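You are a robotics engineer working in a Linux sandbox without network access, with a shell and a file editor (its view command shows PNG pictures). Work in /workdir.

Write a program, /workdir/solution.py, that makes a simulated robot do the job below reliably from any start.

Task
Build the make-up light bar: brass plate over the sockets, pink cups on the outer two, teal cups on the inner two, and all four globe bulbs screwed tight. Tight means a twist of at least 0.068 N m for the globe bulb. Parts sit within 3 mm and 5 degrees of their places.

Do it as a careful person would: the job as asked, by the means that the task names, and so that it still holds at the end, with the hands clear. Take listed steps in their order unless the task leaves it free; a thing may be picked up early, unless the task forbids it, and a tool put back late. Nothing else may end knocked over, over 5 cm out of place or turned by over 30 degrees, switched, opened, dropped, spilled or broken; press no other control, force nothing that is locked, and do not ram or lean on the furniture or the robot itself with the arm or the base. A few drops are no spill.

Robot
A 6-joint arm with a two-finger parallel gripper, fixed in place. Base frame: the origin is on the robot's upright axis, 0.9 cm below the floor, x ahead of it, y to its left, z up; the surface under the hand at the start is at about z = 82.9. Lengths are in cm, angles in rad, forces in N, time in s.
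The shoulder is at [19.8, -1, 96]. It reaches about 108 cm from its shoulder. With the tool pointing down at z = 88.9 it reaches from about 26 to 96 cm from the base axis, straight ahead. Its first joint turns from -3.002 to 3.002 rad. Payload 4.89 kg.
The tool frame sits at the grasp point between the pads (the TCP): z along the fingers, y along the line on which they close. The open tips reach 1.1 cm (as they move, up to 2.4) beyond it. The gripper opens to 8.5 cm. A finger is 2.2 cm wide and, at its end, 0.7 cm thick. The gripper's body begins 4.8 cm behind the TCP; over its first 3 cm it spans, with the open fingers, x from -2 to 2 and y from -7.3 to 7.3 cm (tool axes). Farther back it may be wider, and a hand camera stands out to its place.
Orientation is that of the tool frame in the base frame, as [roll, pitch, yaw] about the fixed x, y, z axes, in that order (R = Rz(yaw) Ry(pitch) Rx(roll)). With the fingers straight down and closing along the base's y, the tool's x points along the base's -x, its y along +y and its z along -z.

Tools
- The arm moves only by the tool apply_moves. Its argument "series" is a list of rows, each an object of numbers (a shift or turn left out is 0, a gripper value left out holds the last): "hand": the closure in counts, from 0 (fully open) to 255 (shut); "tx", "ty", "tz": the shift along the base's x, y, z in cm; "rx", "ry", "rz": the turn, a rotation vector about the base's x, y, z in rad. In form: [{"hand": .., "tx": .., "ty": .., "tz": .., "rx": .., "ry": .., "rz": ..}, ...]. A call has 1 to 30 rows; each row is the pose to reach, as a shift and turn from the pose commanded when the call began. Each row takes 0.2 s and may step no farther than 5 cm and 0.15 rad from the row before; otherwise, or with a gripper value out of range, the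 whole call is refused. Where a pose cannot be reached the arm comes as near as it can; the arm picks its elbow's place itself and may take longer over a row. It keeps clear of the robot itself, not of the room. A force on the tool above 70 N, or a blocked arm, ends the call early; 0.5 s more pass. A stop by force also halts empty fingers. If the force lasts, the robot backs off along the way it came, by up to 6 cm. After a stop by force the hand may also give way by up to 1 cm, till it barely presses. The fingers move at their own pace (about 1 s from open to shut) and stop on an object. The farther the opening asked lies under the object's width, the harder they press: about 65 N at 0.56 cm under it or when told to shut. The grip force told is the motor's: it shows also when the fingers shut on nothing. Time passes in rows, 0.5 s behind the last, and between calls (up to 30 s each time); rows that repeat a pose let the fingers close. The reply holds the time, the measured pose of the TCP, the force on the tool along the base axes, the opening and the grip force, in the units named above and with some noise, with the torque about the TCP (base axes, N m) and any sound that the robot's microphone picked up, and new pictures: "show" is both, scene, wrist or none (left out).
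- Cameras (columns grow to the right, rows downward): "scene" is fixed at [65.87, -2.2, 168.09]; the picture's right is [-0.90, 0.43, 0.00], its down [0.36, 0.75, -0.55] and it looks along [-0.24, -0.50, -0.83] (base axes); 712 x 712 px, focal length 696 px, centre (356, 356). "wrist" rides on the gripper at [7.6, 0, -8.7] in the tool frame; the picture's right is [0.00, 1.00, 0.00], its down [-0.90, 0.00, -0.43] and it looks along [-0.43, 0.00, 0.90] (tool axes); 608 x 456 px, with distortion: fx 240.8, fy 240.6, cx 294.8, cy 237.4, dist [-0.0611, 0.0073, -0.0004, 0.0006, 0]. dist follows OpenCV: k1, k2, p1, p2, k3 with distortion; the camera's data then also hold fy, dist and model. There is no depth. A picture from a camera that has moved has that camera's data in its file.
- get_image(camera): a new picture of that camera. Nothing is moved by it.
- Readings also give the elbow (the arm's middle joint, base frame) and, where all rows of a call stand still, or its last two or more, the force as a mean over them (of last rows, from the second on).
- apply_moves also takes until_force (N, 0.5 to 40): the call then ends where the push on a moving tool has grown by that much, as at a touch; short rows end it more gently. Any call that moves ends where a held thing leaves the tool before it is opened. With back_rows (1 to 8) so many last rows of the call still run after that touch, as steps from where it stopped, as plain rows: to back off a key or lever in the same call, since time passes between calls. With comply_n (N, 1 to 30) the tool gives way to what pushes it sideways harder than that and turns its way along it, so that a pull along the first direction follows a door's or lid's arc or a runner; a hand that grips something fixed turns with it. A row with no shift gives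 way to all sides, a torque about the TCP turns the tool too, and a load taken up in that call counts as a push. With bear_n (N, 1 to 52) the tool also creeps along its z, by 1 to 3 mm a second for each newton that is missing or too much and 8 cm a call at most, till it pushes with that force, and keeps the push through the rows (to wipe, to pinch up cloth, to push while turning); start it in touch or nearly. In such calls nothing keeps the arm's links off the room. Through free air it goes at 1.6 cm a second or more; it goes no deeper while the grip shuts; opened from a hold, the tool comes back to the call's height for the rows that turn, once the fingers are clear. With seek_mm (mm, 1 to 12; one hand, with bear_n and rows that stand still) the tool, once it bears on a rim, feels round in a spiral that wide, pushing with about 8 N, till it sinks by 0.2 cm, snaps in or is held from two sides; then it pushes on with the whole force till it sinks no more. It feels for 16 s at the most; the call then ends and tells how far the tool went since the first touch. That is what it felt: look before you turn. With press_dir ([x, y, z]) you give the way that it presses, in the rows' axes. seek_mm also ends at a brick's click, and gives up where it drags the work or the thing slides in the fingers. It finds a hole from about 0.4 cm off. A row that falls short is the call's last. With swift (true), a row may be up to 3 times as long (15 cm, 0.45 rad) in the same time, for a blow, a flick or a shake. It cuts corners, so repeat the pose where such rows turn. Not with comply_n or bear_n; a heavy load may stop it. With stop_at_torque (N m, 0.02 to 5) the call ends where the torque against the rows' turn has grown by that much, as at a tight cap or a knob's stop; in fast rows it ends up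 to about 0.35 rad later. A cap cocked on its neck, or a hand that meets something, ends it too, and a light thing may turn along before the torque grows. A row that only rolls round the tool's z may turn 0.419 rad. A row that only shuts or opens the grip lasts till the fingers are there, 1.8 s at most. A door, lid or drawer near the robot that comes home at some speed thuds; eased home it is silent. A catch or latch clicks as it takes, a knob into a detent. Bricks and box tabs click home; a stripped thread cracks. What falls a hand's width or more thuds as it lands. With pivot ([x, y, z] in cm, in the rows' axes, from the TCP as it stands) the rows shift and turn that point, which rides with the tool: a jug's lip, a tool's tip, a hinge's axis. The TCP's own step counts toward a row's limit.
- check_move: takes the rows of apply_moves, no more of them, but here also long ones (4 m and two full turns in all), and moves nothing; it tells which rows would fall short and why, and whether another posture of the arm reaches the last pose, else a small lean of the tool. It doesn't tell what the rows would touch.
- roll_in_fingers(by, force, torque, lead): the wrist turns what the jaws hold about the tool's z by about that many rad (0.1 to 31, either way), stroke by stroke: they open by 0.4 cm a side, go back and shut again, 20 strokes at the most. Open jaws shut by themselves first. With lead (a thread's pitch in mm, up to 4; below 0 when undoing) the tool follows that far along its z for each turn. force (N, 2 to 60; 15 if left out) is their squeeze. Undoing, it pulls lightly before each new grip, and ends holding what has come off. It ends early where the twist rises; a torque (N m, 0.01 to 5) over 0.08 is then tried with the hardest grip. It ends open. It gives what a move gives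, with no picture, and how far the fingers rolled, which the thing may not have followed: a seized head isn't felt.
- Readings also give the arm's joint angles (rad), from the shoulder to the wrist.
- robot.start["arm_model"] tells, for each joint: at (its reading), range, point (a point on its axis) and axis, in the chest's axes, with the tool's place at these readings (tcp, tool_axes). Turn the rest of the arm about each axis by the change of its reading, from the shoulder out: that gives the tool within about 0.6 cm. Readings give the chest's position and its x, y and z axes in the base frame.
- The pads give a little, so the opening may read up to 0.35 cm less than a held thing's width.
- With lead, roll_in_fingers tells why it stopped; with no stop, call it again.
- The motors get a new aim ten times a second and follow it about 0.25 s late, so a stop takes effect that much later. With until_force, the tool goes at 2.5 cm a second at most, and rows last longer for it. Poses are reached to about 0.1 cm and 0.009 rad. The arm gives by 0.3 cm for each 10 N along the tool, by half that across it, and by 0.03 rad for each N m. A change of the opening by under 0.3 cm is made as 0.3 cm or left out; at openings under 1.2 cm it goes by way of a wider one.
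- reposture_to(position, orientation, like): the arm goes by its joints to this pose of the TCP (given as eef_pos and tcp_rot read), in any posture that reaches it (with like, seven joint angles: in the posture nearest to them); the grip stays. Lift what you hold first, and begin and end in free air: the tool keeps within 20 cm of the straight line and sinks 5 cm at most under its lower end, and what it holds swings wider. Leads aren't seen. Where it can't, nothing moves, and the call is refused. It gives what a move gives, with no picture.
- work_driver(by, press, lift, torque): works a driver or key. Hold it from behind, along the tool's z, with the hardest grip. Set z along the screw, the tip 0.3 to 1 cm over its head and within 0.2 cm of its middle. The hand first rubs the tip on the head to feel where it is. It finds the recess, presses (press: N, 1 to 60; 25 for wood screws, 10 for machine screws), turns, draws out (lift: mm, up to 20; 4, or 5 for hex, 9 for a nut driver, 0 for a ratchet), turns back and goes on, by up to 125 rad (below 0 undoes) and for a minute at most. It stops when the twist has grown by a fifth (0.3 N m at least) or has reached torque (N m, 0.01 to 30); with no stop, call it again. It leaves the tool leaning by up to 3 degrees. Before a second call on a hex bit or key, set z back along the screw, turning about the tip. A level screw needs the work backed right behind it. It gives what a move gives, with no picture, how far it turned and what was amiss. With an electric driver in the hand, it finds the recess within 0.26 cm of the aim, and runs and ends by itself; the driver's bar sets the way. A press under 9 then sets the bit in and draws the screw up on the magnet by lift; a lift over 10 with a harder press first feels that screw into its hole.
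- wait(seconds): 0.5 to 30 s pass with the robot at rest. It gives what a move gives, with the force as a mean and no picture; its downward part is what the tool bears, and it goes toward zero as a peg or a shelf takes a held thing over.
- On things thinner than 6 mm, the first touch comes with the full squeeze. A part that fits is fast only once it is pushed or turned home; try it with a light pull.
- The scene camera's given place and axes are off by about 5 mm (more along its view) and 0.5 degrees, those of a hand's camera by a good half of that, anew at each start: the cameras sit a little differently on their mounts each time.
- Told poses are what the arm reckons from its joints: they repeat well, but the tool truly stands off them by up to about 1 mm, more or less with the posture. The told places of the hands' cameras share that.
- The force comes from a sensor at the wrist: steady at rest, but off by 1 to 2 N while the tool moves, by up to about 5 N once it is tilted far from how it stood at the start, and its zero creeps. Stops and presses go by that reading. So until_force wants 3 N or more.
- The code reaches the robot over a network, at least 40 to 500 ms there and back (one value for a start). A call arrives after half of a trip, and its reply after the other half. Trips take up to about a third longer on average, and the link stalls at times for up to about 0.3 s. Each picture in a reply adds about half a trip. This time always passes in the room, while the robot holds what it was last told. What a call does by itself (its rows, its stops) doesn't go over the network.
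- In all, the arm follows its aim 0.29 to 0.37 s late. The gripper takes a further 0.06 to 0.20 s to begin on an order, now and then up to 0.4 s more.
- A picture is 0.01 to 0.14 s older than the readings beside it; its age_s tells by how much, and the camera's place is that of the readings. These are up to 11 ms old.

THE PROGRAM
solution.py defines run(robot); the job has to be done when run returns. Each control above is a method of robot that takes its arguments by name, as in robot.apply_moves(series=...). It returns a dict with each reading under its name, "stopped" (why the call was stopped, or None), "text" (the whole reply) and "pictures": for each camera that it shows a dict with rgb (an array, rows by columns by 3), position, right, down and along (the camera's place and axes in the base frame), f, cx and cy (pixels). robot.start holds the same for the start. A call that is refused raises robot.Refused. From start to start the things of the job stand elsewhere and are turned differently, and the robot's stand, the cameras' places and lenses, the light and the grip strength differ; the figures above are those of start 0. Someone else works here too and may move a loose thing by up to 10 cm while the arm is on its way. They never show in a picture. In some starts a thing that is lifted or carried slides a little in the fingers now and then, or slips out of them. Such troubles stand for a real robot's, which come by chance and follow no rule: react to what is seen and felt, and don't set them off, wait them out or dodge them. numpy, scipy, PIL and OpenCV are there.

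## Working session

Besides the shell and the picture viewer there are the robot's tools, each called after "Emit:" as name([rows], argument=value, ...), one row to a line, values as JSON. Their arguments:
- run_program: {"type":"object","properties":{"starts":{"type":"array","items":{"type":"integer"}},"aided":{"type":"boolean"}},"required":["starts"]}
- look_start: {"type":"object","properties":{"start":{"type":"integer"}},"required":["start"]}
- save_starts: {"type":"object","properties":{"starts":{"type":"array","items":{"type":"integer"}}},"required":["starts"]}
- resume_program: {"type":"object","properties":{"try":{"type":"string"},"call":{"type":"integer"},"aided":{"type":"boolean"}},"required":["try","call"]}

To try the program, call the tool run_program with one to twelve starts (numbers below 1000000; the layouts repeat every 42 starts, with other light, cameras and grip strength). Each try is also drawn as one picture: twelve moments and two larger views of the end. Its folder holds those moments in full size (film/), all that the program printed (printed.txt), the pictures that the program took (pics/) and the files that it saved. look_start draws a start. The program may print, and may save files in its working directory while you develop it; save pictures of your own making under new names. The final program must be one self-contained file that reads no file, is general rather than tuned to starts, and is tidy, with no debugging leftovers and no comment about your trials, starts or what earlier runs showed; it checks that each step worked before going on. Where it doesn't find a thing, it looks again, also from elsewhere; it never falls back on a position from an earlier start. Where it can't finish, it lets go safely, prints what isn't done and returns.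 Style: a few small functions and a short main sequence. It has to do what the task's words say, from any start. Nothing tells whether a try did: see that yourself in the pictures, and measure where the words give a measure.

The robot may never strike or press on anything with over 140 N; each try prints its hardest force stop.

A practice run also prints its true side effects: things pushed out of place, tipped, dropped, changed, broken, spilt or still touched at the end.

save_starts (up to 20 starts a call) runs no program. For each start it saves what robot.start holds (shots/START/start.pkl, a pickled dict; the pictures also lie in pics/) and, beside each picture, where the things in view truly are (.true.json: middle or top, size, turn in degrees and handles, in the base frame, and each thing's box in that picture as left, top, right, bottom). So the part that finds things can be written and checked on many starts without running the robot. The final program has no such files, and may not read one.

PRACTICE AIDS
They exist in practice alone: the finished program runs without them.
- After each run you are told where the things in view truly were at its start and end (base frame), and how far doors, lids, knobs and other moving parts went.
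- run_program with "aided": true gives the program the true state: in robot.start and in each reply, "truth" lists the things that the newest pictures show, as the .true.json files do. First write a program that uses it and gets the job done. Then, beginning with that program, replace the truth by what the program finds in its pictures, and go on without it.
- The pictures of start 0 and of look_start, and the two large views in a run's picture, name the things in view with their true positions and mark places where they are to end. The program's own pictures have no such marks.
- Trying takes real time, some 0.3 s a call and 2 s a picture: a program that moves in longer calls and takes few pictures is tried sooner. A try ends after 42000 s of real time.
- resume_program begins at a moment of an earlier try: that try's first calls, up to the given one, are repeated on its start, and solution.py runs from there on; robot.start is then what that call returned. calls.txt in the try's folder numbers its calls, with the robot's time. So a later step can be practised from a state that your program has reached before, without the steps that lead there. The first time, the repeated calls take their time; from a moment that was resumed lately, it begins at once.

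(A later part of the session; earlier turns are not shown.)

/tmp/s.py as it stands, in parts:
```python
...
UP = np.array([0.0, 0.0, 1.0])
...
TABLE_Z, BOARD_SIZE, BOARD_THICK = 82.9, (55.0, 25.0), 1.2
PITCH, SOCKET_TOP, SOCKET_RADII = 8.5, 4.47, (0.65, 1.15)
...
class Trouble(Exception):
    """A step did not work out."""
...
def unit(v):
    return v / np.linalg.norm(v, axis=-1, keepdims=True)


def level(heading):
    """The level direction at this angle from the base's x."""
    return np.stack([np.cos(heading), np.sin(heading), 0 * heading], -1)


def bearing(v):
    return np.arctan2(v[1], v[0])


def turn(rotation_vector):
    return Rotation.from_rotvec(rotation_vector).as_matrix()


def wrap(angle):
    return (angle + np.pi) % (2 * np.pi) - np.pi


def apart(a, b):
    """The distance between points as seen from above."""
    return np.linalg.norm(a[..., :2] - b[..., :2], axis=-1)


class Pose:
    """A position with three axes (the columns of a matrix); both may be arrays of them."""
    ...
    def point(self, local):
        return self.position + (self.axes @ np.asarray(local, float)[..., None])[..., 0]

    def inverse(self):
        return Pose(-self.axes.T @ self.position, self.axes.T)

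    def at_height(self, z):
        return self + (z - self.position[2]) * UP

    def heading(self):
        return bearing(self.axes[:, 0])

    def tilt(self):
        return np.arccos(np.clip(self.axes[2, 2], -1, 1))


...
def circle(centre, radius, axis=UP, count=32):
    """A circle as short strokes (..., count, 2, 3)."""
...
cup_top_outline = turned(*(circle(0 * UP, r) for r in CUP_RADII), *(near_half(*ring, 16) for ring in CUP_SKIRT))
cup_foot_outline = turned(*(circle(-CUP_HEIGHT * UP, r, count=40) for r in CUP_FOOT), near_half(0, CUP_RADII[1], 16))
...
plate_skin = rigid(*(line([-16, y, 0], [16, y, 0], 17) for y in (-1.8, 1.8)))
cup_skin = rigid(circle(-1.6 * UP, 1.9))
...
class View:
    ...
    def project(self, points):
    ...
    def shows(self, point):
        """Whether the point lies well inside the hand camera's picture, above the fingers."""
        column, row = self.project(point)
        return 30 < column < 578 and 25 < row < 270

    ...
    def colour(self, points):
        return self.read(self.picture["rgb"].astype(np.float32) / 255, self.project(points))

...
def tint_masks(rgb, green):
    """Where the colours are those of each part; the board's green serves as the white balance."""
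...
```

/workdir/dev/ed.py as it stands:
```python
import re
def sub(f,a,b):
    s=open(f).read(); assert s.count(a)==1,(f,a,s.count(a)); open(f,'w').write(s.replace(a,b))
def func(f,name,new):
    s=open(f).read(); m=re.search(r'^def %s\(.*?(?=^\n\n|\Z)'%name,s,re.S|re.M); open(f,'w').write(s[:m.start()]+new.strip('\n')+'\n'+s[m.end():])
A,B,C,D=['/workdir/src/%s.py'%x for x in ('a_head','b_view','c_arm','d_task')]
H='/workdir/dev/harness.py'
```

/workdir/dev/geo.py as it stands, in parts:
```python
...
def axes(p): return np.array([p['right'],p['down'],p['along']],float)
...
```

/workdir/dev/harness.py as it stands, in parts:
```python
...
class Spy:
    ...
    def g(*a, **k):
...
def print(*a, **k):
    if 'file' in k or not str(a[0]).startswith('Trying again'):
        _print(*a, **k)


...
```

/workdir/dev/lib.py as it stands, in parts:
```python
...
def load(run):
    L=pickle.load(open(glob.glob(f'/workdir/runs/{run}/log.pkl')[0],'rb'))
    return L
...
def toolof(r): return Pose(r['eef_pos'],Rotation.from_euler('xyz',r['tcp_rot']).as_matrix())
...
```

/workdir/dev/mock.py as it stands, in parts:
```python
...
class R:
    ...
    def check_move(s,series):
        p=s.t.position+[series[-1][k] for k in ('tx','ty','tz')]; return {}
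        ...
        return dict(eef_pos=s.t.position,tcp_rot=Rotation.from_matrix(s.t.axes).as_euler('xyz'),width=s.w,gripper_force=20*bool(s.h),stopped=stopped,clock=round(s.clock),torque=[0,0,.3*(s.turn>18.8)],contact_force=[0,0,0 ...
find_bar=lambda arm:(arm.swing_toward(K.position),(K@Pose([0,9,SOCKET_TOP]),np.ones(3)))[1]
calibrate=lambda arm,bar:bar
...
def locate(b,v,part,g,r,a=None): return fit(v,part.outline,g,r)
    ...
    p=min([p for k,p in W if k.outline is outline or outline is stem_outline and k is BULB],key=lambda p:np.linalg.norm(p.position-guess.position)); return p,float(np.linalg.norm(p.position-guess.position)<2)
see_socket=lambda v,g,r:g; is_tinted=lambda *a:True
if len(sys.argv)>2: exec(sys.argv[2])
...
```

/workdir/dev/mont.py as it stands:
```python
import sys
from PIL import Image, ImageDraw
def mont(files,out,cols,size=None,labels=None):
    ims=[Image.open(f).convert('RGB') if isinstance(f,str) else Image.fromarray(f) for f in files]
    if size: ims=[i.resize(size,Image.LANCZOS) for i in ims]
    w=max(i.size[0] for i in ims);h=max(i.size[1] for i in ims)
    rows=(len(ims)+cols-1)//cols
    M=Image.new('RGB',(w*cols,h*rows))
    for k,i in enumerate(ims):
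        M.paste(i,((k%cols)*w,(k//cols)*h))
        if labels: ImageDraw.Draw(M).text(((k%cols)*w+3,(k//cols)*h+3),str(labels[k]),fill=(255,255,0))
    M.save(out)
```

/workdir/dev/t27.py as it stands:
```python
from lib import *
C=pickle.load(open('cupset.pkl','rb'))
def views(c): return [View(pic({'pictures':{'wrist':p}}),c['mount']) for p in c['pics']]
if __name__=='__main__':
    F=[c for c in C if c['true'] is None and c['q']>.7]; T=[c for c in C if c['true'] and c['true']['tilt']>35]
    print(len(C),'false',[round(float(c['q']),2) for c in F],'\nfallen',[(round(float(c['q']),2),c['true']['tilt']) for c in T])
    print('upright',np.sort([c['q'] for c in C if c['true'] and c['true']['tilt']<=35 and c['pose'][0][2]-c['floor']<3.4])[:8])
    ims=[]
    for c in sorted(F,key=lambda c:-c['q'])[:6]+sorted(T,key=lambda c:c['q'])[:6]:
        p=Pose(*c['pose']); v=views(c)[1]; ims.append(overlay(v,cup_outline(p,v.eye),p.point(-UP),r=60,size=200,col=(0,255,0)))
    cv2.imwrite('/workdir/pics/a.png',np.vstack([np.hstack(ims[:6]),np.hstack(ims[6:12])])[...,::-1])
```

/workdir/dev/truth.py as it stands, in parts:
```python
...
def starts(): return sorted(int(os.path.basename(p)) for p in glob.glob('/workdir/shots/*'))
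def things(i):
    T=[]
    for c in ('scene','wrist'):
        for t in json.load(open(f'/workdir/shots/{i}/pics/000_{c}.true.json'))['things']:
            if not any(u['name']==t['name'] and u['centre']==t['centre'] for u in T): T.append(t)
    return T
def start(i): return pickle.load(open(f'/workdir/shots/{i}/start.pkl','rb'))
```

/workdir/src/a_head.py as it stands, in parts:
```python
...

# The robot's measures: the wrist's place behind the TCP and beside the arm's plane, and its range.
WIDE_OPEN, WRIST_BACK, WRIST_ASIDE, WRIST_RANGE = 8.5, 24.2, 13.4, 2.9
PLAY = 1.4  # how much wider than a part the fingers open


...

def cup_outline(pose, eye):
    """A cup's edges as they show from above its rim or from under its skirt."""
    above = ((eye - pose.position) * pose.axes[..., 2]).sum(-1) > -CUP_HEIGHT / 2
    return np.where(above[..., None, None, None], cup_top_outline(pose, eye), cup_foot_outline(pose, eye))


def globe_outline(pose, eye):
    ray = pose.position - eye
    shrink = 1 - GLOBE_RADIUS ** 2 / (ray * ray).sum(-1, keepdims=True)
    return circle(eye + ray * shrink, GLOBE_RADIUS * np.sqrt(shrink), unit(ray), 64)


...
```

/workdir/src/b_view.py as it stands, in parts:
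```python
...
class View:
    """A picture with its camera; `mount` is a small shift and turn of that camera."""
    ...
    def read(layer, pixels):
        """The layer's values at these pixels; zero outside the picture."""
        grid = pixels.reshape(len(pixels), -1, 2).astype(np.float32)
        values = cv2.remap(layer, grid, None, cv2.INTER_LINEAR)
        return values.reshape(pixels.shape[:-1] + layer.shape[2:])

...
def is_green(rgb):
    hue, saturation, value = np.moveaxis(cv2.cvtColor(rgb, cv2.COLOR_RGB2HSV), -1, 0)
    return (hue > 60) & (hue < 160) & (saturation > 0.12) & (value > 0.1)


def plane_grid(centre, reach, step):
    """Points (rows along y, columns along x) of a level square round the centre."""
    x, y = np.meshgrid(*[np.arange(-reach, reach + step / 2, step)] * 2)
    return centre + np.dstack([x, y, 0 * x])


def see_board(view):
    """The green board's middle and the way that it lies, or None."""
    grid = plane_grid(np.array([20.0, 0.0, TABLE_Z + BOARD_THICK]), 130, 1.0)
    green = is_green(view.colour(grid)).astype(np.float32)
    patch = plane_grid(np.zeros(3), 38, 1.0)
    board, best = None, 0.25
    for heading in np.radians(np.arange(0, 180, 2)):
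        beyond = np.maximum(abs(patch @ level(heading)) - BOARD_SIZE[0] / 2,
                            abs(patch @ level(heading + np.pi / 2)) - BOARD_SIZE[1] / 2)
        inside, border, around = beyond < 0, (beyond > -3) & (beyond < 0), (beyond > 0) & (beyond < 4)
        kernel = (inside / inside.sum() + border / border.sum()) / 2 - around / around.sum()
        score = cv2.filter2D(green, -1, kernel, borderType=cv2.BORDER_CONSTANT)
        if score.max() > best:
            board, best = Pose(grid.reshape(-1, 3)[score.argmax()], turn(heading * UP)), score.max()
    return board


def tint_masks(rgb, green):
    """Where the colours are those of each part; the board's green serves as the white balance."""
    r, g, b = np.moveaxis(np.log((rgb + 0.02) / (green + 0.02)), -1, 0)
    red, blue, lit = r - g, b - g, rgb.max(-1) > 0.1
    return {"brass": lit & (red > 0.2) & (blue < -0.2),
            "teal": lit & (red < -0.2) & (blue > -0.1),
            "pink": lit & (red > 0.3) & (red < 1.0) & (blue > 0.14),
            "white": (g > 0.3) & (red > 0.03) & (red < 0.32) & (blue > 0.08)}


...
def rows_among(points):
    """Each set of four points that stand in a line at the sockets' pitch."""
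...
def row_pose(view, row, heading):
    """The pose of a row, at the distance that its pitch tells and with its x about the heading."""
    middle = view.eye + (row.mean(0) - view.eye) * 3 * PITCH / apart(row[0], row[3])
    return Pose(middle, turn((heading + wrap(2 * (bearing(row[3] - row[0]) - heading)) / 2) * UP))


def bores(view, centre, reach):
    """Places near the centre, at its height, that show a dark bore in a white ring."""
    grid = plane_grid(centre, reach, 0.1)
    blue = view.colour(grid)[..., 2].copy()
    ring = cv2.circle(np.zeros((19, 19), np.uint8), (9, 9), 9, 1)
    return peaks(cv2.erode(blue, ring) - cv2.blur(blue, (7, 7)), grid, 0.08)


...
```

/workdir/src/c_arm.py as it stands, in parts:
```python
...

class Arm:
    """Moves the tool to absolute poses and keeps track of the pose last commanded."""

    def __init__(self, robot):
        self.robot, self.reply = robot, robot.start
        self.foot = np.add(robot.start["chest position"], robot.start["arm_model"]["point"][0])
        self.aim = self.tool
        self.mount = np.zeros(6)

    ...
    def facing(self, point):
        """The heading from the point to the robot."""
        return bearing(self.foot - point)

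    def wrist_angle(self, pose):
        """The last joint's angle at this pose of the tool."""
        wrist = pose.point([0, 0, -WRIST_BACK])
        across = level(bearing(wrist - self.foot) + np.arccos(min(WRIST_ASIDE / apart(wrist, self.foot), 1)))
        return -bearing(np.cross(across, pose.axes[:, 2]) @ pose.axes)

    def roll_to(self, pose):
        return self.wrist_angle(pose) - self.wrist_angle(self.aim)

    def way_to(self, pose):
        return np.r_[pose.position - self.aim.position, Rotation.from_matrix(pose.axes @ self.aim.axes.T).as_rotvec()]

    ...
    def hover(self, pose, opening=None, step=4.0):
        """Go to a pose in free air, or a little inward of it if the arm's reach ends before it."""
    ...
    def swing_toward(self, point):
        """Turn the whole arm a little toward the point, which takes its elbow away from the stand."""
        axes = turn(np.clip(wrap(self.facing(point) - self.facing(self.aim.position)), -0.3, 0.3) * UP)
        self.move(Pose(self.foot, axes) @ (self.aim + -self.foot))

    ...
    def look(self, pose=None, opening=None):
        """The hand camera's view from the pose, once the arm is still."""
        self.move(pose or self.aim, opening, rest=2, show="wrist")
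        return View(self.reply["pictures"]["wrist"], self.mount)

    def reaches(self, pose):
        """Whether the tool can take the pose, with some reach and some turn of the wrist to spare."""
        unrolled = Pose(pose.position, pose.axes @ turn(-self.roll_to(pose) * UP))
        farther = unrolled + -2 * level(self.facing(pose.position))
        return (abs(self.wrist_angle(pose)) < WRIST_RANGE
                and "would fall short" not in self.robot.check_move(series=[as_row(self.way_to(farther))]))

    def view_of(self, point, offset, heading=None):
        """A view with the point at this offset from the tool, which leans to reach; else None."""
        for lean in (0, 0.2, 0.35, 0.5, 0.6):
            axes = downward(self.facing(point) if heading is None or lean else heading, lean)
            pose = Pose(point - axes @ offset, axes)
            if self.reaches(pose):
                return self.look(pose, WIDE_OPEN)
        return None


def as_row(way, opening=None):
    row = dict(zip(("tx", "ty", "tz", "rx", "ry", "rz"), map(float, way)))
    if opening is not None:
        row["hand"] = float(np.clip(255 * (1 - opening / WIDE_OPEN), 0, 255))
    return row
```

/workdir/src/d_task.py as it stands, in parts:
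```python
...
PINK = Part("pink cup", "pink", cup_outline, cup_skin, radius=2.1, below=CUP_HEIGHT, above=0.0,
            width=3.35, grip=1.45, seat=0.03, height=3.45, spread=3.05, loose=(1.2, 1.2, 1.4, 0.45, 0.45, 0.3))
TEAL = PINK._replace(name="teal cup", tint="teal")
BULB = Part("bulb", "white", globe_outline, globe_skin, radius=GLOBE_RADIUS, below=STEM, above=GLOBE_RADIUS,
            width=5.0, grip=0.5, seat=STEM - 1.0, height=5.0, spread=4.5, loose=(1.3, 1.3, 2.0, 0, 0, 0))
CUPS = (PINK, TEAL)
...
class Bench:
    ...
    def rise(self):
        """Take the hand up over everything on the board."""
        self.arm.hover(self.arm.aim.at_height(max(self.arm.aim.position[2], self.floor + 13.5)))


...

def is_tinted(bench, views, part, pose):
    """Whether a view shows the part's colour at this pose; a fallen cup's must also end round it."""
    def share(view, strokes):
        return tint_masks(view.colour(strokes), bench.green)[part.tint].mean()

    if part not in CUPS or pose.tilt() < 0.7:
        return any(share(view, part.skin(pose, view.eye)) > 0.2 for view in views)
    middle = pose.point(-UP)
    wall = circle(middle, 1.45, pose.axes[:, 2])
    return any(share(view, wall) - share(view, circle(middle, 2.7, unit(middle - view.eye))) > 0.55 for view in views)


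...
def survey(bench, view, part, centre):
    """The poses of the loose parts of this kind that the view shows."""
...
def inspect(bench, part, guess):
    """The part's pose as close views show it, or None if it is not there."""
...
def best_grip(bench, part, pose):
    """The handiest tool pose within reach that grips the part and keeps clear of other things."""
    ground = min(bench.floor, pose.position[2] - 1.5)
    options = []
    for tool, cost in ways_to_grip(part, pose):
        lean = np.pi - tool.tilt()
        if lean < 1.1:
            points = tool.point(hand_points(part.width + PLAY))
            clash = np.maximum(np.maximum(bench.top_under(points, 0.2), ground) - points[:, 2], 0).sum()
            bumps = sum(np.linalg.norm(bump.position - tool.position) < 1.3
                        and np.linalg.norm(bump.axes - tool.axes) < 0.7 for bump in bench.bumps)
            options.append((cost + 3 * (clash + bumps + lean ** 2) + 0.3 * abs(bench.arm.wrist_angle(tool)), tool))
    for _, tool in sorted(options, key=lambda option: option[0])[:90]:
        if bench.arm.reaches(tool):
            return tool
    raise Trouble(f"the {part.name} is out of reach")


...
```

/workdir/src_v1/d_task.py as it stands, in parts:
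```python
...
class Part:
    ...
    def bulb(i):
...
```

View /workdir/pics/a.png

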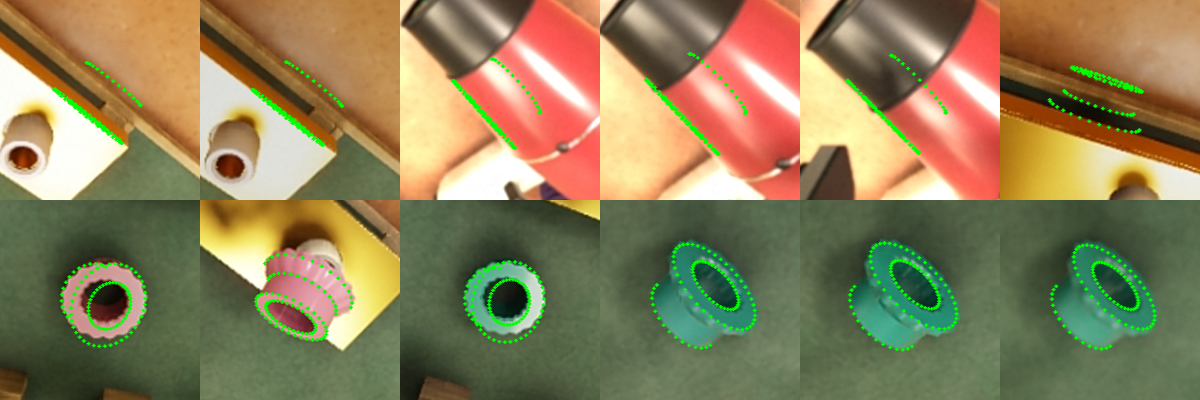

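```bash
cd /workdir/dev; cat > t28.py <<'EOF'
from t27 import *
for c in C:
    fallen=c['true'] and c['true']['tilt']>35
    if not(fallen or (c['true'] is None and c['q']>.7)): continue
    p=Pose(*c['pose']); m=p.point(-UP); o=[]
    for v in views(c):
        sh=lambda s: tint_masks(v.colour(s),c['green'])[c['tint']].mean()
        o.append([sh(circle(m,1.45,p.axes[:,2])),sh(circle(m,2.7,unit(m-v.eye))),sh(circle(m,1.3,unit(m-v.eye))),abs(unit(m-v.eye)@p.axes[:,2])])
    o=np.array(o); print(c['run'][:3],'T' if fallen else 'F',c['tint'],'q%.2f t%3d z%.1f'%(c['q'],np.degrees(p.tilt()),m[2]-c['floor']),'wall %.2f-%.2f around %.2f-%.2f disc %.2f-%.2f open %.2f-%.2f'%tuple(np.c_[o.min(0),o.max(0)].ravel()))
A=[]
for c in C:
    if c['true'] and c['true']['tilt']<=35 and c['q']>.8:
        p=Pose(*c['pose']); m=p.point(-UP)
        A.append([np.mean([tint_masks(v.colour(circle(m,2.9,unit(m-v.eye))),c['green'])[c['tint']].mean() for v in views(c)]),np.mean([tint_masks(v.colour(cup_skin(p,v.eye)),c['green'])[c['tint']].mean() for v in views(c)])])
A=np.array(A); print('upright around',np.sort(A[:,0])[-10:],'skin',np.sort(A[:,1])[:5])
EOF
python t28.py
```

```text
025 F pink q1.06 t113 z0.4 wall 0.00-0.00 around 0.00-0.00 disc 0.00-0.00 open 0.05-0.12
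025 T pink q0.83 t148 z2.2 wall 0.81-0.84 around 0.00-0.00 disc 0.83-0.88 open 0.83-0.94
025 F pink q0.92 t110 z3.8 wall 0.00-0.00 around 0.02-0.09 disc 0.00-0.03 open 0.06-0.11
025 F pink q1.31 t111 z1.8 wall 0.00-0.00 around 0.00-0.00 disc 0.00-0.00 open 0.01-0.08
025 T pink q1.06 t104 z1.9 wall 0.88-0.97 around 0.00-0.00 disc 0.75-0.84 open 0.47-0.51
025 F pink q0.91 t109 z4.2 wall 0.00-0.11 around 0.05-0.27 disc 0.02-0.03 open 0.06-0.11
025 F pink q1.27 t112 z1.8 wall 0.00-0.00 around 0.00-0.00 disc 0.00-0.00 open 0.01-0.08
031 T teal q1.11 t173 z1.2 wall 0.41-1.00 around 0.00-0.00 disc 0.56-1.00 open 0.94-0.96
031 T teal q1.00 t102 z1.9 wall 0.97-0.98 around 0.00-0.00 disc 1.00-1.00 open 0.42-0.47
031 T pink q0.93 t 44 z4.8 wall 0.91-0.94 around 0.00-0.00 disc 0.84-0.92 open 0.45-0.53
031 T teal q0.94 t145 z2.3 wall 0.75-0.98 around 0.00-0.00 disc 0.81-0.98 open 0.88-0.95
031 T teal q1.00 t102 z1.8 wall 1.00-1.00 around 0.00-0.00 disc 1.00-1.00 open 0.43-0.49
031 T teal q1.10 t176 z1.2 wall 0.72-1.00 around 0.00-0.00 disc 0.77-1.00 open 0.95-0.97
031 T teal q1.01 t102 z1.9 wall 0.98-1.00 around 0.00-0.00 disc 1.00-1.00 open 0.43-0.44
031 T teal q1.10 t174 z1.1 wall 0.36-0.94 around 0.00-0.00 disc 0.50-1.00 open 0.95-0.97
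031 T teal q1.13 t175 z1.2 wall 0.38-1.00 around 0.00-0.00 disc 0.50-1.00 open 0.94-0.97
031 T teal q0.99 t103 z1.8 wall 0.97-1.00 around 0.00-0.00 disc 1.00-1.00 open 0.45-0.50
032 F pink q1.10 t120 z3.9 wall 0.66-1.00 around 0.19-0.39 disc 0.38-0.44 open 0.01-0.09
032 F pink q0.98 t 63 z3.0 wall 0.94-1.00 around 0.30-0.41 disc 0.34-0.78 open 0.04-0.10
032 F pink q0.96 t 68 z1.7 wall 1.00-1.00 around 0.34-0.38 disc 0.66-0.83 open 0.04-0.10
032 F pink q1.07 t126 z2.1 wall 0.45-1.00 around 0.14-0.34 disc 0.20-0.22 open 0.04-0.07
032 F pink q1.03 t 71 z1.3 wall 1.00-1.00 around 0.30-0.34 disc 0.62-0.81 open 0.02-0.07
032 F pink q1.02 t115 z3.3 wall 1.00-1.00 around 0.25-0.31 disc 0.78-0.86 open 0.00-0.08
032 F pink q1.13 t118 z4.0 wall 0.97-1.00 around 0.09-0.41 disc 0.41-0.42 open 0.01-0.08
032 F pink q0.96 t122 z3.2 wall 0.47-1.00 around 0.16-0.27 disc 0.53-0.75 open 0.04-0.06
032 F pink q0.72 t 24 z-0.4 wall 0.00-0.50 around 0.00-0.03 disc 0.00-0.34 open 0.92-0.99
upright around [0.    0.    0.    0.    0.    0.047 0.062 0.102 0.141 0.203] skin [0.57  0.594 0.594 0.594 0.602]
```

```bash
cd /workdir/dev; python - <<'EOF'
from lib import *
import truth as TR
np.set_printoptions(precision=2)
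S=TR.start(0); m=S['arm_model']; P=np.array(m['point']); X=np.array(m['axis']); print(np.c_[P,X,m['at']], m['tcp'])
L=load('032_start83'); print([ (k,str(v)[:150]) for k,v in L[240][2].items() if k!='text'])
R=[]
for s in range(42):
    T=TR.things(s); S=TR.start(s); foot=np.add(S["chest position"],S["arm_model"]["point"][0])
    R.append([max(apart(np.array(t['centre']),foot) for t in T if 'socket cup' in t['name']),[apart(np.array(t['centre']),foot) for t in T if 'plate' in t['name']][0],*foot])
R=np.array(R); print(np.sort(R[:,0])[-8:],R.min(0),R.max(0))
EOF
cat truth.py; ls ../shots | wc -l
```

```text
[[  6.     0.     0.     0.     0.     1.    -1.64]
 [ 19.77  -0.96   0.     1.    -0.07   0.    -0.03]
 [ 19.77  -0.96   0.     0.     0.     0.     0.  ]
 [  6.79   1.21  42.48   1.    -0.07   0.     1.62]
 [  4.06 -37.88  41.6   -1.     0.07   0.     1.6 ]
 [ 16.73 -38.77  41.6    0.07   1.    -0.     1.57]
 [ 16.05 -48.76  31.63   0.    -0.    -1.    -1.64]] [16.07, -48.79, 17.42]
[('stopped', 'None'), ('would fall short', 'row 1 (row 1: joint 3 at its end (1 is at the shoulder); short by 5.5 cm and 0.262 rad; no clear posture reaches the last pose from here)'), ('truth', "[{'name': 'brass cover plate', 'centre': [27.3, -61.8, 84.6], 'size': [34.0, 5.6, 1.5], 'yaw': 174.0, 'tilt': 0, 'foot_top_z': [83.8, 85.3]}, {'name':"), ('pictures', '{}')]
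[94.27 94.59 94.61 96.04 97.42 97.98 98.03 98.85] [65.11 54.92  5.97 -0.01 95.98] [98.85 73.49  6.02  0.03 96.02]
import json,pickle,glob,os,numpy as np
def starts(): return sorted(int(os.path.basename(p)) for p in glob.glob('/workdir/shots/*'))
def things(i):
    T=[]
    for c in ('scene','wrist'):
        for t in json.load(open(f'/workdir/shots/{i}/pics/000_{c}.true.json'))['things']:
            if not any(u['name']==t['name'] and u['centre']==t['centre'] for u in T): T.append(t)
    return T
def start(i): return pickle.load(open(f'/workdir/shots/{i}/start.pkl','rb'))
51
```

Emit:
save_starts(starts=[75,200,201,202,203,204,205,206,207,208,209,210,211,212,213,214,215,216,217,218])

```text
shots/75: start.pkl, pics/000_scene.true.json, pics/000_wrist.true.json
shots/200: start.pkl, pics/000_scene.true.json, pics/000_wrist.true.json
shots/201: start.pkl, pics/000_scene.true.json, pics/000_wrist.true.json
shots/202: start.pkl, pics/000_scene.true.json, pics/000_wrist.true.json
shots/203: start.pkl, pics/000_scene.true.json, pics/000_wrist.true.json
shots/204: start.pkl, pics/000_scene.true.json, pics/000_wrist.true.json
shots/205: start.pkl, pics/000_scene.true.json, pics/000_wrist.true.json
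shots/206: start.pkl, pics/000_scene.true.json, pics/000_wrist.true.json
shots/207: start.pkl, pics/000_scene.true.json, pics/000_wrist.true.json
shots/208: start.pkl, pics/000_scene.true.json, pics/000_wrist.true.json
shots/209: start.pkl, pics/000_scene.true.json, pics/000_wrist.true.json
shots/210: start.pkl, pics/000_scene.true.json, pics/000_wrist.true.json
shots/211: start.pkl, pics/000_scene.true.json, pics/000_wrist.true.json
shots/212: start.pkl, pics/000_scene.true.json, pics/000_wrist.true.json
shots/213: start.pkl, pics/000_scene.true.json, pics/000_wrist.true.json
shots/214: start.pkl, pics/000_scene.true.json, pics/000_wrist.true.json
shots/215: start.pkl, pics/000_scene.true.json, pics/000_wrist.true.json
shots/216: start.pkl, pics/000_scene.true.json, pics/000_wrist.true.json
shots/217: start.pkl, pics/000_scene.true.json, pics/000_wrist.true.json
shots/218: start.pkl, pics/000_scene.true.json, pics/000_wrist.true.json
```

```bash
cd /workdir/dev && python - <<'EOF'
from ed import *
import re
sub(A,'''# The robot's measures: the wrist's place behind the TCP and beside the arm's plane, and its range.
WIDE_OPEN, WRIST_BACK, WRIST_ASIDE, WRIST_RANGE = 8.5, 24.2, 13.4, 2.9
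PLAY = 1.4  # how much wider than a part the fingers open
''','''# The robot's measures: the wrist lies behind the TCP, beside the arm's plane and off the forearm's end.
WRIST_BACK, WRIST_ASIDE, WRIST_LINK, WRIST_RANGE, ARM_LENGTH = 24.2, 13.4, 10.0, 2.9, 81.7
WIDE_OPEN, PLAY = 8.5, 1.4  # the fingers' full opening, and how much wider than a part they open
''')
s=open(C).read()
s=re.sub(r'    def wrist_angle\(self, pose\):.*?\n\n','''    def posture(self, pose):
        """How far the arm is stretched and its last joint turned at this pose of the tool."""
        wrist = pose.point([0, 0, -WRIST_BACK]) - self.foot
        across = level(bearing(wrist) + np.arccos(min(WRIST_ASIDE / np.hypot(*wrist[:2]), 1)))
        link = unit(np.cross(across, pose.axes[:, 2]))
        return Posture(np.linalg.norm(wrist + WRIST_LINK * link - WRIST_ASIDE * across), -bearing(link @ pose.axes))

''',s,1,re.S)
s=s.replace("self.wrist_angle(pose) - self.wrist_angle(self.aim)","self.posture(pose).roll - self.posture(self.aim).roll")
s=re.sub(r'    def reaches\(self, pose\):.*?\n\n','''    def reaches(self, pose):
        """Whether the tool can take the pose, with some reach and some turn of the wrist to spare."""
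        stretch, roll = self.posture(pose)
        if stretch > ARM_LENGTH - 2 or abs(roll) > WRIST_RANGE:
            return False
        unrolled = Pose(pose.position, pose.axes @ turn(-self.roll_to(pose) * UP))
        return "would fall short" not in self.robot.check_move(series=[as_row(self.way_to(unrolled))])

''',s,1,re.S)
s=s.replace('''class Arm:''','''Posture = namedtuple("Posture", "stretch roll")


class Arm:''')
s=s.replace("for lean in (0, 0.2, 0.35, 0.5, 0.6):","for lean in (0, 0.2, 0.35, 0.5, 0.6, 0.75):")
open(C,'w').write(s)
sub(D,'''            options.append((cost + 3 * (clash + bumps + lean ** 2) + 0.3 * abs(bench.arm.wrist_angle(tool)), tool))
    for _, tool in sorted(options, key=lambda option: option[0])[:90]:''','''            cost += 3 * (clash + bumps + lean ** 2) + 0.3 * abs(bench.arm.posture(tool).roll)
            options.append((cost, tool))
    for _, tool in sorted(options, key=lambda option: option[0]):''')
func(A,'cup_outline','''
def cup_outline(pose, eye):
    """A cup's edges as they show from above its rim or from under its skirt; edge on, it has none."""
    side = (unit(eye - pose.point(-UP)) * pose.axes[..., 2]).sum(-1)[..., None, None, None]
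    return np.select([side > 0.2, side < -0.2], [cup_top_outline(pose, eye), cup_foot_outline(pose, eye)])
''')
func(D,'is_tinted','''
def is_tinted(bench, views, part, pose):
    """Whether the views show the part's colour at this pose; a fallen cup's must also end round it."""
    def share(strokes):
        colours = [view.colour(strokes(pose, view.eye)) for view in views]
        return tint_masks(np.array(colours), bench.green)[part.tint].mean()

    if part in CUPS and pose.tilt() > 0.7:
        return share(part.skin) > 0.4 and share(cup_halo) < 0.12
    return share(part.skin) > 0.2
''')
sub(A,'''def globe_outline(''','''def cup_halo(pose, eye):
    """A ring that shows just outside a cup, however that lies."""
    middle = pose.point(-UP)
    return circle(middle, 2.7, unit(middle - eye))


def globe_outline(''')
func(D,'find_bar','''
def board_guesses(arm):
    """Yields where the board seems to be: to the fixed camera, then to the hand's as it looks round."""
    home = arm.aim
    yield see_board(View(arm.robot.start["pictures"]["scene"]))
    for swing in (0, 0.5, -0.5, 1.0, -1.0):
        arm.hover(arm.aim.at_height(home.position[2]))
        yield see_board(arm.look(Pose(arm.foot, turn(swing * UP)) @ (home + -arm.foot)))


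def find_bar(arm):
    """A rough pose of the sockets' row, with y toward the robot, and the board's colour."""
    for board in filter(None, board_guesses(arm)):
        along = board.heading() + np.pi * (np.sin(arm.facing(board.position) - board.heading()) < 0)
        arm.swing_toward(board.position)
        for x, y in ((-9, 3), (0, 8), (9, 3), (-9, -2)):
            spot = board.position + turn(along * UP) @ (x, y, 0)
            view = arm.view_of(spot, (3, 0, 24), along + np.pi / 2)
            for row in rows_among(bores(view, spot + SOCKET_TOP * UP, 25)) if view else []:
                colours = view.colour(plane_grid(board.position, 12, 0.5))
                return row_pose(view, row, along), np.median(colours[is_green(colours)], 0)
    raise Trouble("the light bar is nowhere to be seen")
''')
sub(B,'''        score = cv2.filter2D(green, -1, kernel, borderType=cv2.BORDER_CONSTANT)
        if''','''        score = cv2.filter2D(green, -1, kernel, borderType=cv2.BORDER_CONSTANT) * in_reach
        if''')
sub(B,'''    patch = plane_grid(np.zeros(3), 38, 1.0)
''','''    in_reach = apart(grid, 0 * UP) < 92
    patch = plane_grid(np.zeros(3), 38, 1.0)
''')
func(D,'search','''
def lookouts(bench, part):
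    """Places to look for a part from above: where one was last left, then all round the board."""
    spots = [(x, y) for y in (-9, 4, 15) for x in ((30, 0, 15, -20) if part in CUPS else (0, 30, 15, -20))]
    if part in bench.look_first:
        x, y, _ = bench.bar.inverse().point(bench.look_first[part])
        spots.insert(0, (x, max(y, -14)))
    return [bench.spot(x, y) for x, y in spots + [(44, 6)]]


def search(bench, part, near):
    """Find a loose part, if possible the nearest; where one proves not to be there, look afresh."""
    stations, dismissed = lookouts(bench, part), []
    near = bench.look_first.pop(part, near)
    while stations:
        bench.rise()
        view = bench.arm.view_of(stations[0], (3, 0, 24))
        found = bench.loose[part] = survey(bench, view, part, stations[0]) if view else []
        if view and not bench.holders:
            bench.loose[BULB] = survey(bench, view, BULB, stations[0])
            bench.holders = [bulb.position for bulb in bench.loose[BULB]]
        fresh = [pose for pose in found if all(apart(pose.position, point) > 3 for point in dismissed)]
        if not fresh:
            stations.pop(0)
            continue
        guess = min(fresh, key=lambda pose: apart(pose.position, near))
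        pose = inspect(bench, part, guess)
        if pose is not None:
            found.remove(guess)
            return pose
        dismissed.append(guess.position)
    raise Trouble(f"no {part.name} is to be seen")
''')
sub(D,"    spots = [(x, y) for y in (-9, 4, 15)","    places = [(x, y) for y in (-9, 4, 15)")
sub(D,"        spots.insert(0,","        places.insert(0,")
sub(D,"in spots + [(44, 6)]]","in places + [(44, 6)]]")
EOF
cat > t29.py <<'EOF'
from lib import *
import truth as TR
src=open('/workdir/src/b_view.py').read(); i=src.index('def see_board'); exec(src[i:src.index('def tint_masks')].replace('return board','return board,best'))
E=[]
for s in [s for s in TR.starts() if s>=int(sys.argv[1])]:
    S=TR.start(s); T=TR.things(s); pl=[t for t in T if 'plate' in t['name']][0]
    K=Pose(pl['centre'],turn(np.radians(pl['yaw']+180)*UP)); c=K.point([9.7,0,0])
    b,q=see_board(View(S['pictures']['scene']))
    e=(apart(b.position,c),abs(np.degrees(wrap(2*(b.heading()-K.heading()))/2))) if b else (99,99)
    E.append([s,q,*e])
E=np.array(E); print(len(E)); print(E[np.argsort(E[:,1])[:4]]); print(E[np.argsort(-E[:,2])[:4]], np.median(E,0), E.max(0))
EOF
python t29.py 0
python - <<'EOF'
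from lib import *
from types import SimpleNamespace as NS
L=load('032_start76'); a=Arm(NS(start=L[0][2])); e=[]
for n,k,r in L[1:]:
    if n=='apply_moves':
        j=r['joint angles']; st,ro=a.posture(toolof(r)); e.append([st-np.sqrt(42.5**2+39.2**2+2*42.5*39.2*np.cos(j[3])),wrap(ro-j[6]),st])
print(np.min(e,0),np.max(e,0))
EOF
```

```text
71
[[ 34.      0.344   2.866   0.   ]
 [204.      0.365   2.173   2.   ]
 [200.      0.373   3.669   3.   ]
 [  3.      0.373   4.372   7.   ]]
[[  3.      0.373   4.372   7.   ]
 [202.      0.419   4.215   8.   ]
 [207.      0.379   4.143   9.   ]
 [ 75.      0.404   3.819   6.   ]] [35.     0.428  1.801  2.   ] [218.      0.578   4.372   9.   ]
[-0.039 -0.003 44.518] [ 0.097  0.002 79.84 ]<stdin>:11: DeprecationWarning: 'count' is passed as positional argument
<stdin>:20: DeprecationWarning: 'count' is passed as positional argument
```

```bash
cd /workdir/dev; cat > t30.py <<'EOF'
from t27 import *
from types import SimpleNamespace as NS
F=[];T=[];U=[]
for n,c in enumerate(C):
    fallen=c['true'] and c['true']['tilt']>35
    if c['true'] and not fallen and n%4: continue
    if c['true'] is None and c['q']<.55: continue
    part=PINK if c['tint']=='pink' else TEAL
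    p,q=locate(NS(green=c['green'],floor=c['floor']),views(c),part,Pose(*c['guess']),part.loose)
    if c['true'] is None: F.append('%.2f/%d'%(q,np.degrees(p.tilt())))
    else:
        e=np.linalg.norm(p.point(-UP)-c['true']['centre'])
        if fallen: T.append('%.2f e%.1f t%d/%d'%(q,e,np.degrees(p.tilt()),c['true']['tilt']))
        else: U.append([q,e,abs(np.degrees(p.tilt())-c['true']['tilt'])])
print('F',F);print('T',T);U=np.array(U);print(len(U),U[np.argsort(U[:,0])[:3]],U.max(0))
EOF
time python t30.py
```

```text
F ['0.00/76', '0.00/127', '0.00/67', '0.00/126', '0.00/67', '0.63/3', '0.00/81', '0.00/53', '0.00/82', '0.58/39', '0.00/76', '0.00/75', '0.00/72', '0.58/39', '0.72/24']
T ['1.20 e0.1 t177/180', '1.06 e0.1 t104/105', '1.11 e0.3 t173/180', '1.00 e0.1 t102/105', '0.93 e0.1 t44/45', '0.94 e1.3 t145/180', '1.00 e0.2 t102/104', '1.10 e0.3 t176/180', '1.01 e0.2 t102/105', '1.10 e0.1 t174/180', '1.13 e0.2 t175/180', '0.99 e0.1 t103/105']
47 [[0.913 0.271 2.092]
 [0.931 0.321 1.586]
 [0.934 0.175 2.532]] [1.349 0.321 3.152]
real	4m27.051s
user	4m14.020s
sys	0m8.235s
```

Emit:
save_starts(starts=[219,220,221,222,223,224,225,226,227,228,229,230,231,232,233,234,235,236,237,238])

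```text
shots/219: start.pkl, pics/000_scene.true.json, pics/000_wrist.true.json
shots/220: start.pkl, pics/000_scene.true.json, pics/000_wrist.true.json
shots/221: start.pkl, pics/000_scene.true.json, pics/000_wrist.true.json
shots/222: start.pkl, pics/000_scene.true.json, pics/000_wrist.true.json
shots/223: start.pkl, pics/000_scene.true.json, pics/000_wrist.true.json
shots/224: start.pkl, pics/000_scene.true.json, pics/000_wrist.true.json
shots/225: start.pkl, pics/000_scene.true.json, pics/000_wrist.true.json
shots/226: start.pkl, pics/000_scene.true.json, pics/000_wrist.true.json
shots/227: start.pkl, pics/000_scene.true.json, pics/000_wrist.true.json
shots/228: start.pkl, pics/000_scene.true.json, pics/000_wrist.true.json
shots/229: start.pkl, pics/000_scene.true.json, pics/000_wrist.true.json
shots/230: start.pkl, pics/000_scene.true.json, pics/000_wrist.true.json
shots/231: start.pkl, pics/000_scene.true.json, pics/000_wrist.true.json
shots/232: start.pkl, pics/000_scene.true.json, pics/000_wrist.true.json
shots/233: start.pkl, pics/000_scene.true.json, pics/000_wrist.true.json
shots/234: start.pkl, pics/000_scene.true.json, pics/000_wrist.true.json
shots/235: start.pkl, pics/000_scene.true.json, pics/000_wrist.true.json
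shots/236: start.pkl, pics/000_scene.true.json, pics/000_wrist.true.json
shots/237: start.pkl, pics/000_scene.true.json, pics/000_wrist.true.json
shots/238: start.pkl, pics/000_scene.true.json, pics/000_wrist.true.json
```

Emit:
save_starts(starts=[239,240,241,242,243,244,245,246,247,248,249,250,251,252,253,254,255,256,257,258])

```text
shots/239: start.pkl, pics/000_scene.true.json, pics/000_wrist.true.json
shots/240: start.pkl, pics/000_scene.true.json, pics/000_wrist.true.json
shots/241: start.pkl, pics/000_scene.true.json, pics/000_wrist.true.json
shots/242: start.pkl, pics/000_scene.true.json, pics/000_wrist.true.json
shots/243: start.pkl, pics/000_scene.true.json, pics/000_wrist.true.json
shots/244: start.pkl, pics/000_scene.true.json, pics/000_wrist.true.json
shots/245: start.pkl, pics/000_scene.true.json, pics/000_wrist.true.json
shots/246: start.pkl, pics/000_scene.true.json, pics/000_wrist.true.json
shots/247: start.pkl, pics/000_scene.true.json, pics/000_wrist.true.json
shots/248: start.pkl, pics/000_scene.true.json, pics/000_wrist.true.json
shots/249: start.pkl, pics/000_scene.true.json, pics/000_wrist.true.json
shots/250: start.pkl, pics/000_scene.true.json, pics/000_wrist.true.json
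shots/251: start.pkl, pics/000_scene.true.json, pics/000_wrist.true.json
shots/252: start.pkl, pics/000_scene.true.json, pics/000_wrist.true.json
shots/253: start.pkl, pics/000_scene.true.json, pics/000_wrist.true.json
shots/254: start.pkl, pics/000_scene.true.json, pics/000_wrist.true.json
shots/255: start.pkl, pics/000_scene.true.json, pics/000_wrist.true.json
shots/256: start.pkl, pics/000_scene.true.json, pics/000_wrist.true.json
shots/257: start.pkl, pics/000_scene.true.json, pics/000_wrist.true.json
shots/258: start.pkl, pics/000_scene.true.json, pics/000_wrist.true.json
```

Emit:
save_starts(starts=[259,260,261,262,263,264,265,266,267,268,269,270,271,272,273,274,275,276,277,278])

```text
shots/259: start.pkl, pics/000_scene.true.json, pics/000_wrist.true.json
shots/260: start.pkl, pics/000_scene.true.json, pics/000_wrist.true.json
shots/261: start.pkl, pics/000_scene.true.json, pics/000_wrist.true.json
shots/262: start.pkl, pics/000_scene.true.json, pics/000_wrist.true.json
shots/263: start.pkl, pics/000_scene.true.json, pics/000_wrist.true.json
shots/264: start.pkl, pics/000_scene.true.json, pics/000_wrist.true.json
shots/265: start.pkl, pics/000_scene.true.json, pics/000_wrist.true.json
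shots/266: start.pkl, pics/000_scene.true.json, pics/000_wrist.true.json
shots/267: start.pkl, pics/000_scene.true.json, pics/000_wrist.true.json
shots/268: start.pkl, pics/000_scene.true.json, pics/000_wrist.true.json
shots/269: start.pkl, pics/000_scene.true.json, pics/000_wrist.true.json
shots/270: start.pkl, pics/000_scene.true.json, pics/000_wrist.true.json
shots/271: start.pkl, pics/000_scene.true.json, pics/000_wrist.true.json
shots/272: start.pkl, pics/000_scene.true.json, pics/000_wrist.true.json
shots/273: start.pkl, pics/000_scene.true.json, pics/000_wrist.true.json
shots/274: start.pkl, pics/000_scene.true.json, pics/000_wrist.true.json
shots/275: start.pkl, pics/000_scene.true.json, pics/000_wrist.true.json
shots/276: start.pkl, pics/000_scene.true.json, pics/000_wrist.true.json
shots/277: start.pkl, pics/000_scene.true.json, pics/000_wrist.true.json
shots/278: start.pkl, pics/000_scene.true.json, pics/000_wrist.true.json
```

```bash
cd /workdir/dev; python t29.py 219; cat > t31.py <<'EOF'
from lib import *
import truth as TR, collections
from types import SimpleNamespace as NS
np.set_printoptions(precision=2)
D=collections.defaultdict(list)
for s in TR.starts():
    S=TR.start(s); T=TR.things(s); pl=[t for t in T if 'plate' in t['name']][0]
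    K=Pose(np.array(pl['centre'])-.75*UP,turn(np.radians(pl['yaw']+180)*UP))
    for cam in ('scene','wrist'):
        v=View(S['pictures'][cam]); ok=(lambda p: v.shows(p) and np.linalg.norm(p-v.eye)<60) if cam=='wrist' else (lambda p: (abs(v.project(p)-356)<340).all())
        if not ok(K.point([22,0,0])): continue
        c=v.colour(plane_grid(K.point([9.7,0,0]),12,.5)); g=np.median(c[is_green(c)],0)
        add=lambda k,x: D[cam,k].append((float(x),s))
        h=cv2.cvtColor(g[None,None],cv2.COLOR_RGB2HSV)[0,0]; add('hue',h[0]); add('sat',h[1]); add('val',h[2])
        if ok(K.position): add('brass',tint_masks(v.colour(plate_skin(K+1.5*UP,v.eye)),g)['brass'].mean())
        p=K.point([25,17,-1.2])
        if ok(p):
            c=v.colour(plane_grid(p,2.5,.25)); m=tint_masks(c,g); add('table pink',m['pink'].mean()); l=np.median(np.log((c+.02)/(g+.02)),(0,1)); add('table blue',l[2]-l[1])
        for t in T:
            p=np.array(t['centre'])
            if not ok(p): continue
            if 'socket cup' in t['name']:
                k=K.inverse().point(p); tint='teal' if abs(k[0]-33)<1 and (abs(k[1]-3.3)<1 or abs(k[1]+9.9)<1) else 'pink'; r=2.1
            elif 'globe' in t['name']: tint='white'; p=p+1.45*UP; r=2.5
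            else: continue
            G=plane_grid(p,6,.3); m=tint_masks(v.colour(G),g)[tint]
            add(tint+' spot',any(apart(x,p)<1.5 for x in spots(m,G,r)))
for k in sorted(D):
    v=sorted(D[k]); 
    if 'spot' in k[1]: print(k,len(v),'missed',[s for x,s in v if not x][:25])
    else: print(k,len(v),[(round(x,2),s) for x,s in v[:2]],round(v[len(v)//2][0],2),[(round(x,2),s) for x,s in v[-3:]])
EOF
python t31.py
```

```text
60
[[238.      0.367   4.426   6.   ]
 [258.      0.373   1.454   1.   ]
 [237.      0.378   3.789  10.   ]
 [247.      0.378   3.797   6.   ]]
[[238.      0.367   4.426   6.   ]
 [234.      0.39    4.031   7.   ]
 [247.      0.378   3.797   6.   ]
 [237.      0.378   3.789  10.   ]] [248.5     0.43    1.724   2.   ] [278.      0.513   4.426  10.   ]
('scene', 'brass') 131 [(0.26, 30), (0.26, 134)] 0.97 [(1.0, 276), (1.0, 277), (1.0, 278)]
('scene', 'hue') 131 [(75.3, 265), (76.11, 255)] 91.86 [(113.39, 229), (116.35, 259), (125.98, 8)]
('scene', 'pink spot') 262 missed [2, 3, 3, 4, 5, 9, 9, 10, 11, 11, 23, 31, 31, 33, 49, 50, 75, 91, 92, 200, 202, 202, 204, 207, 208]
('scene', 'sat') 131 [(0.21, 40), (0.22, 234)] 0.3 [(0.39, 43), (0.4, 21), (0.4, 84)]
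('scene', 'table blue') 131 [(-0.45, 20), (-0.34, 271)] -0.1 [(0.17, 215), (0.19, 226), (0.19, 239)]
('scene', 'table pink') 131 [(0.0, 0), (0.0, 1)] 0.0 [(0.55, 215), (0.63, 226), (0.63, 239)]
('scene', 'teal spot') 262 missed [3, 3, 9, 10, 10, 11, 19, 19, 30, 31, 31, 50, 75, 91, 91, 92, 133, 202, 202, 205, 208, 208, 211, 211, 219]
('scene', 'val') 131 [(0.26, 201), (0.27, 20)] 0.4 [(0.5, 205), (0.51, 27), (0.52, 229)]
('scene', 'white spot') 524 missed [5, 5, 5, 10, 10, 10, 21, 21, 21, 21, 23, 23, 28, 28, 28, 33, 33, 33, 33, 34, 40, 43, 43, 43, 49]
('wrist', 'brass') 26 [(0.32, 242), (0.35, 245)] 0.44 [(0.79, 15), (0.79, 253), (0.94, 223)]
('wrist', 'hue') 39 [(61.7, 204), (74.0, 13)] 88.58 [(105.72, 269), (108.93, 255), (109.14, 272)]
('wrist', 'pink spot') 29 missed [235, 235, 245, 269]
('wrist', 'sat') 39 [(0.17, 264), (0.19, 30)] 0.3 [(0.36, 13), (0.36, 204), (0.38, 201)]
('wrist', 'table blue') 36 [(-0.27, 19), (-0.22, 264)] -0.11 [(0.03, 16), (0.03, 255), (0.04, 269)]
('wrist', 'table pink') 36 [(0.0, 2), (0.0, 8)] 0.0 [(0.0, 270), (0.0, 272), (0.01, 245)]
('wrist', 'teal spot') 29 missed [20, 75, 234]
('wrist', 'val') 39 [(0.39, 15), (0.39, 13)] 0.49 [(0.58, 234), (0.58, 225), (0.63, 269)]
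('wrist', 'white spot') 25 missed [253]
```

```bash
cd /workdir/dev; python - <<'EOF'
from lib import *
import truth as TR
ims=[]
for s in (204,215,226,239,235,264,234,269):
    im=cv2.resize(TR.start(s)['pictures']['wrist']['rgb'],(280,210),interpolation=cv2.INTER_AREA); cv2.putText(im,str(s),(4,200),0,.6,(255,255,255),2); ims.append(im)
cv2.imwrite('/workdir/pics/a.png',np.vstack([np.hstack(ims[:4]),np.hstack(ims[4:])])[...,::-1])
EOF
```

```text
(no output)
```

View /workdir/pics/a.png

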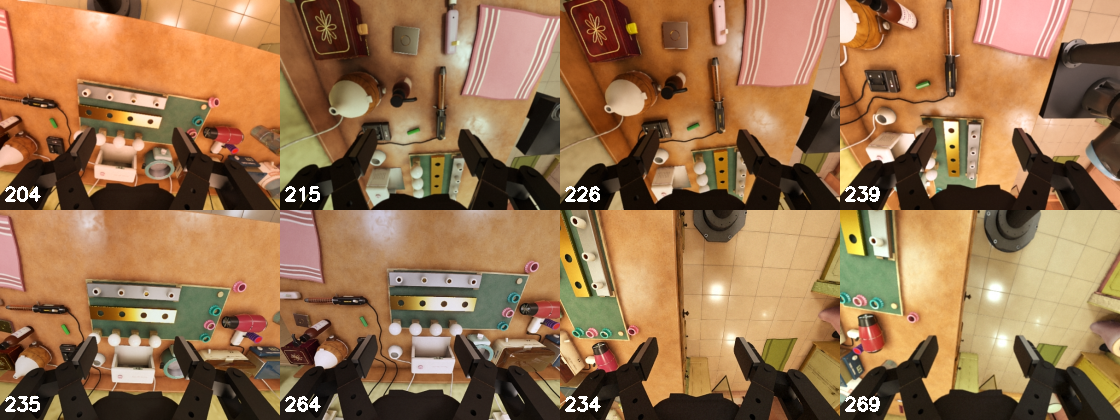

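```bash
cd /workdir/dev; cat > t32.py <<'EOF'
from lib import *
import truth as TR
def see(view,mode):
    grid = plane_grid(np.array([0.0, 0.0, TABLE_Z + BOARD_THICK]), 124, 1.0)
    c=view.colour(grid); in_reach = apart(grid, 0 * UP) < 92
    if mode=='hue': green=is_green(c)
    else:
        r,g,b=np.moveaxis(np.log(c+.02),-1,0); lit=c.max(-1)>.1
        x=g-mode[0]*r-(1-mode[0])*b
        green=lit&(x>np.percentile(x[lit&in_reach],97)-mode[1])
    green=green.astype(np.float32)
    patch = plane_grid(np.zeros(3), 38, 1.0); board, best = None, 0.
    for heading in np.radians(np.arange(0, 180, 4)):
        beyond = np.maximum(abs(patch @ level(heading)) - BOARD_SIZE[0] / 2, abs(patch @ level(heading + np.pi / 2)) - BOARD_SIZE[1] / 2)
        inside, border, around = beyond < 0, (beyond > -3) & (beyond < 0), (beyond > 0) & (beyond < 4)
        kernel = (inside / inside.sum() + border / border.sum()) / 2 - around / around.sum()
        score = cv2.filter2D(green, -1, kernel, borderType=cv2.BORDER_CONSTANT)*in_reach
        if score.max() > best: board, best = Pose(grid.reshape(-1, 3)[score.argmax()], turn(heading * UP)), score.max()
    return board,best
for mode in ('hue',(1,.15),(.7,.12),(.7,.17)):
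  for cast in (1,1.13):
    E=[]
    for s in TR.starts():
        S=TR.start(s); T=TR.things(s); pl=[t for t in T if 'plate' in t['name']][0]
        K=Pose(pl['centre'],turn(np.radians(pl['yaw']+180)*UP)); c=K.point([9.7,0,0])
        p=dict(S['pictures']['scene']); p['rgb']=np.clip(p['rgb']*[cast,1,1],0,255).astype(np.uint8)
        b,q=see(View(p),mode)
        E.append([q,*((apart(b.position,c),abs(np.degrees(wrap(2*(b.heading()-K.heading()))/2))) if b else (99,99))])
    E=np.array(E); print(mode,cast,'bad',int(((E[:,1]>8)|(E[:,2]>20)).sum()),'minq %.2f'%E[:,0].min(),np.median(E,0),E.max(0))
EOF
time python t32.py
```

```text
hue 1 bad 0 minq 0.34 [0.427 1.685 2.   ] [ 0.578  4.426 10.   ]
hue 1.13 bad 7 minq 0.05 [0.37  2.555 6.   ] [ 0.486 20.061 89.   ]
(1, 0.15) 1 bad 1 minq 0.36 [0.431 1.761 3.   ] [  0.528 154.596  19.   ]
(1, 0.15) 1.13 bad 1 minq 0.37 [0.435 1.504 2.   ] [  0.54  154.596  19.   ]
(0.7, 0.12) 1 bad 5 minq 0.33 [0.48  1.587 3.   ] [  0.573 162.566  42.   ]
(0.7, 0.12) 1.13 bad 3 minq 0.33 [0.48  1.518 2.   ] [ 0.575 89.573 42.   ]
(0.7, 0.17) 1 bad 2 minq 0.39 [0.509 1.392 2.   ] [ 0.63  89.573 42.   ]
(0.7, 0.17) 1.13 bad 2 minq 0.41 [0.509 1.231 2.   ] [ 0.633 89.573 42.   ]
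real	2m37.217s
user	2m32.573s
sys	0m3.277s
```

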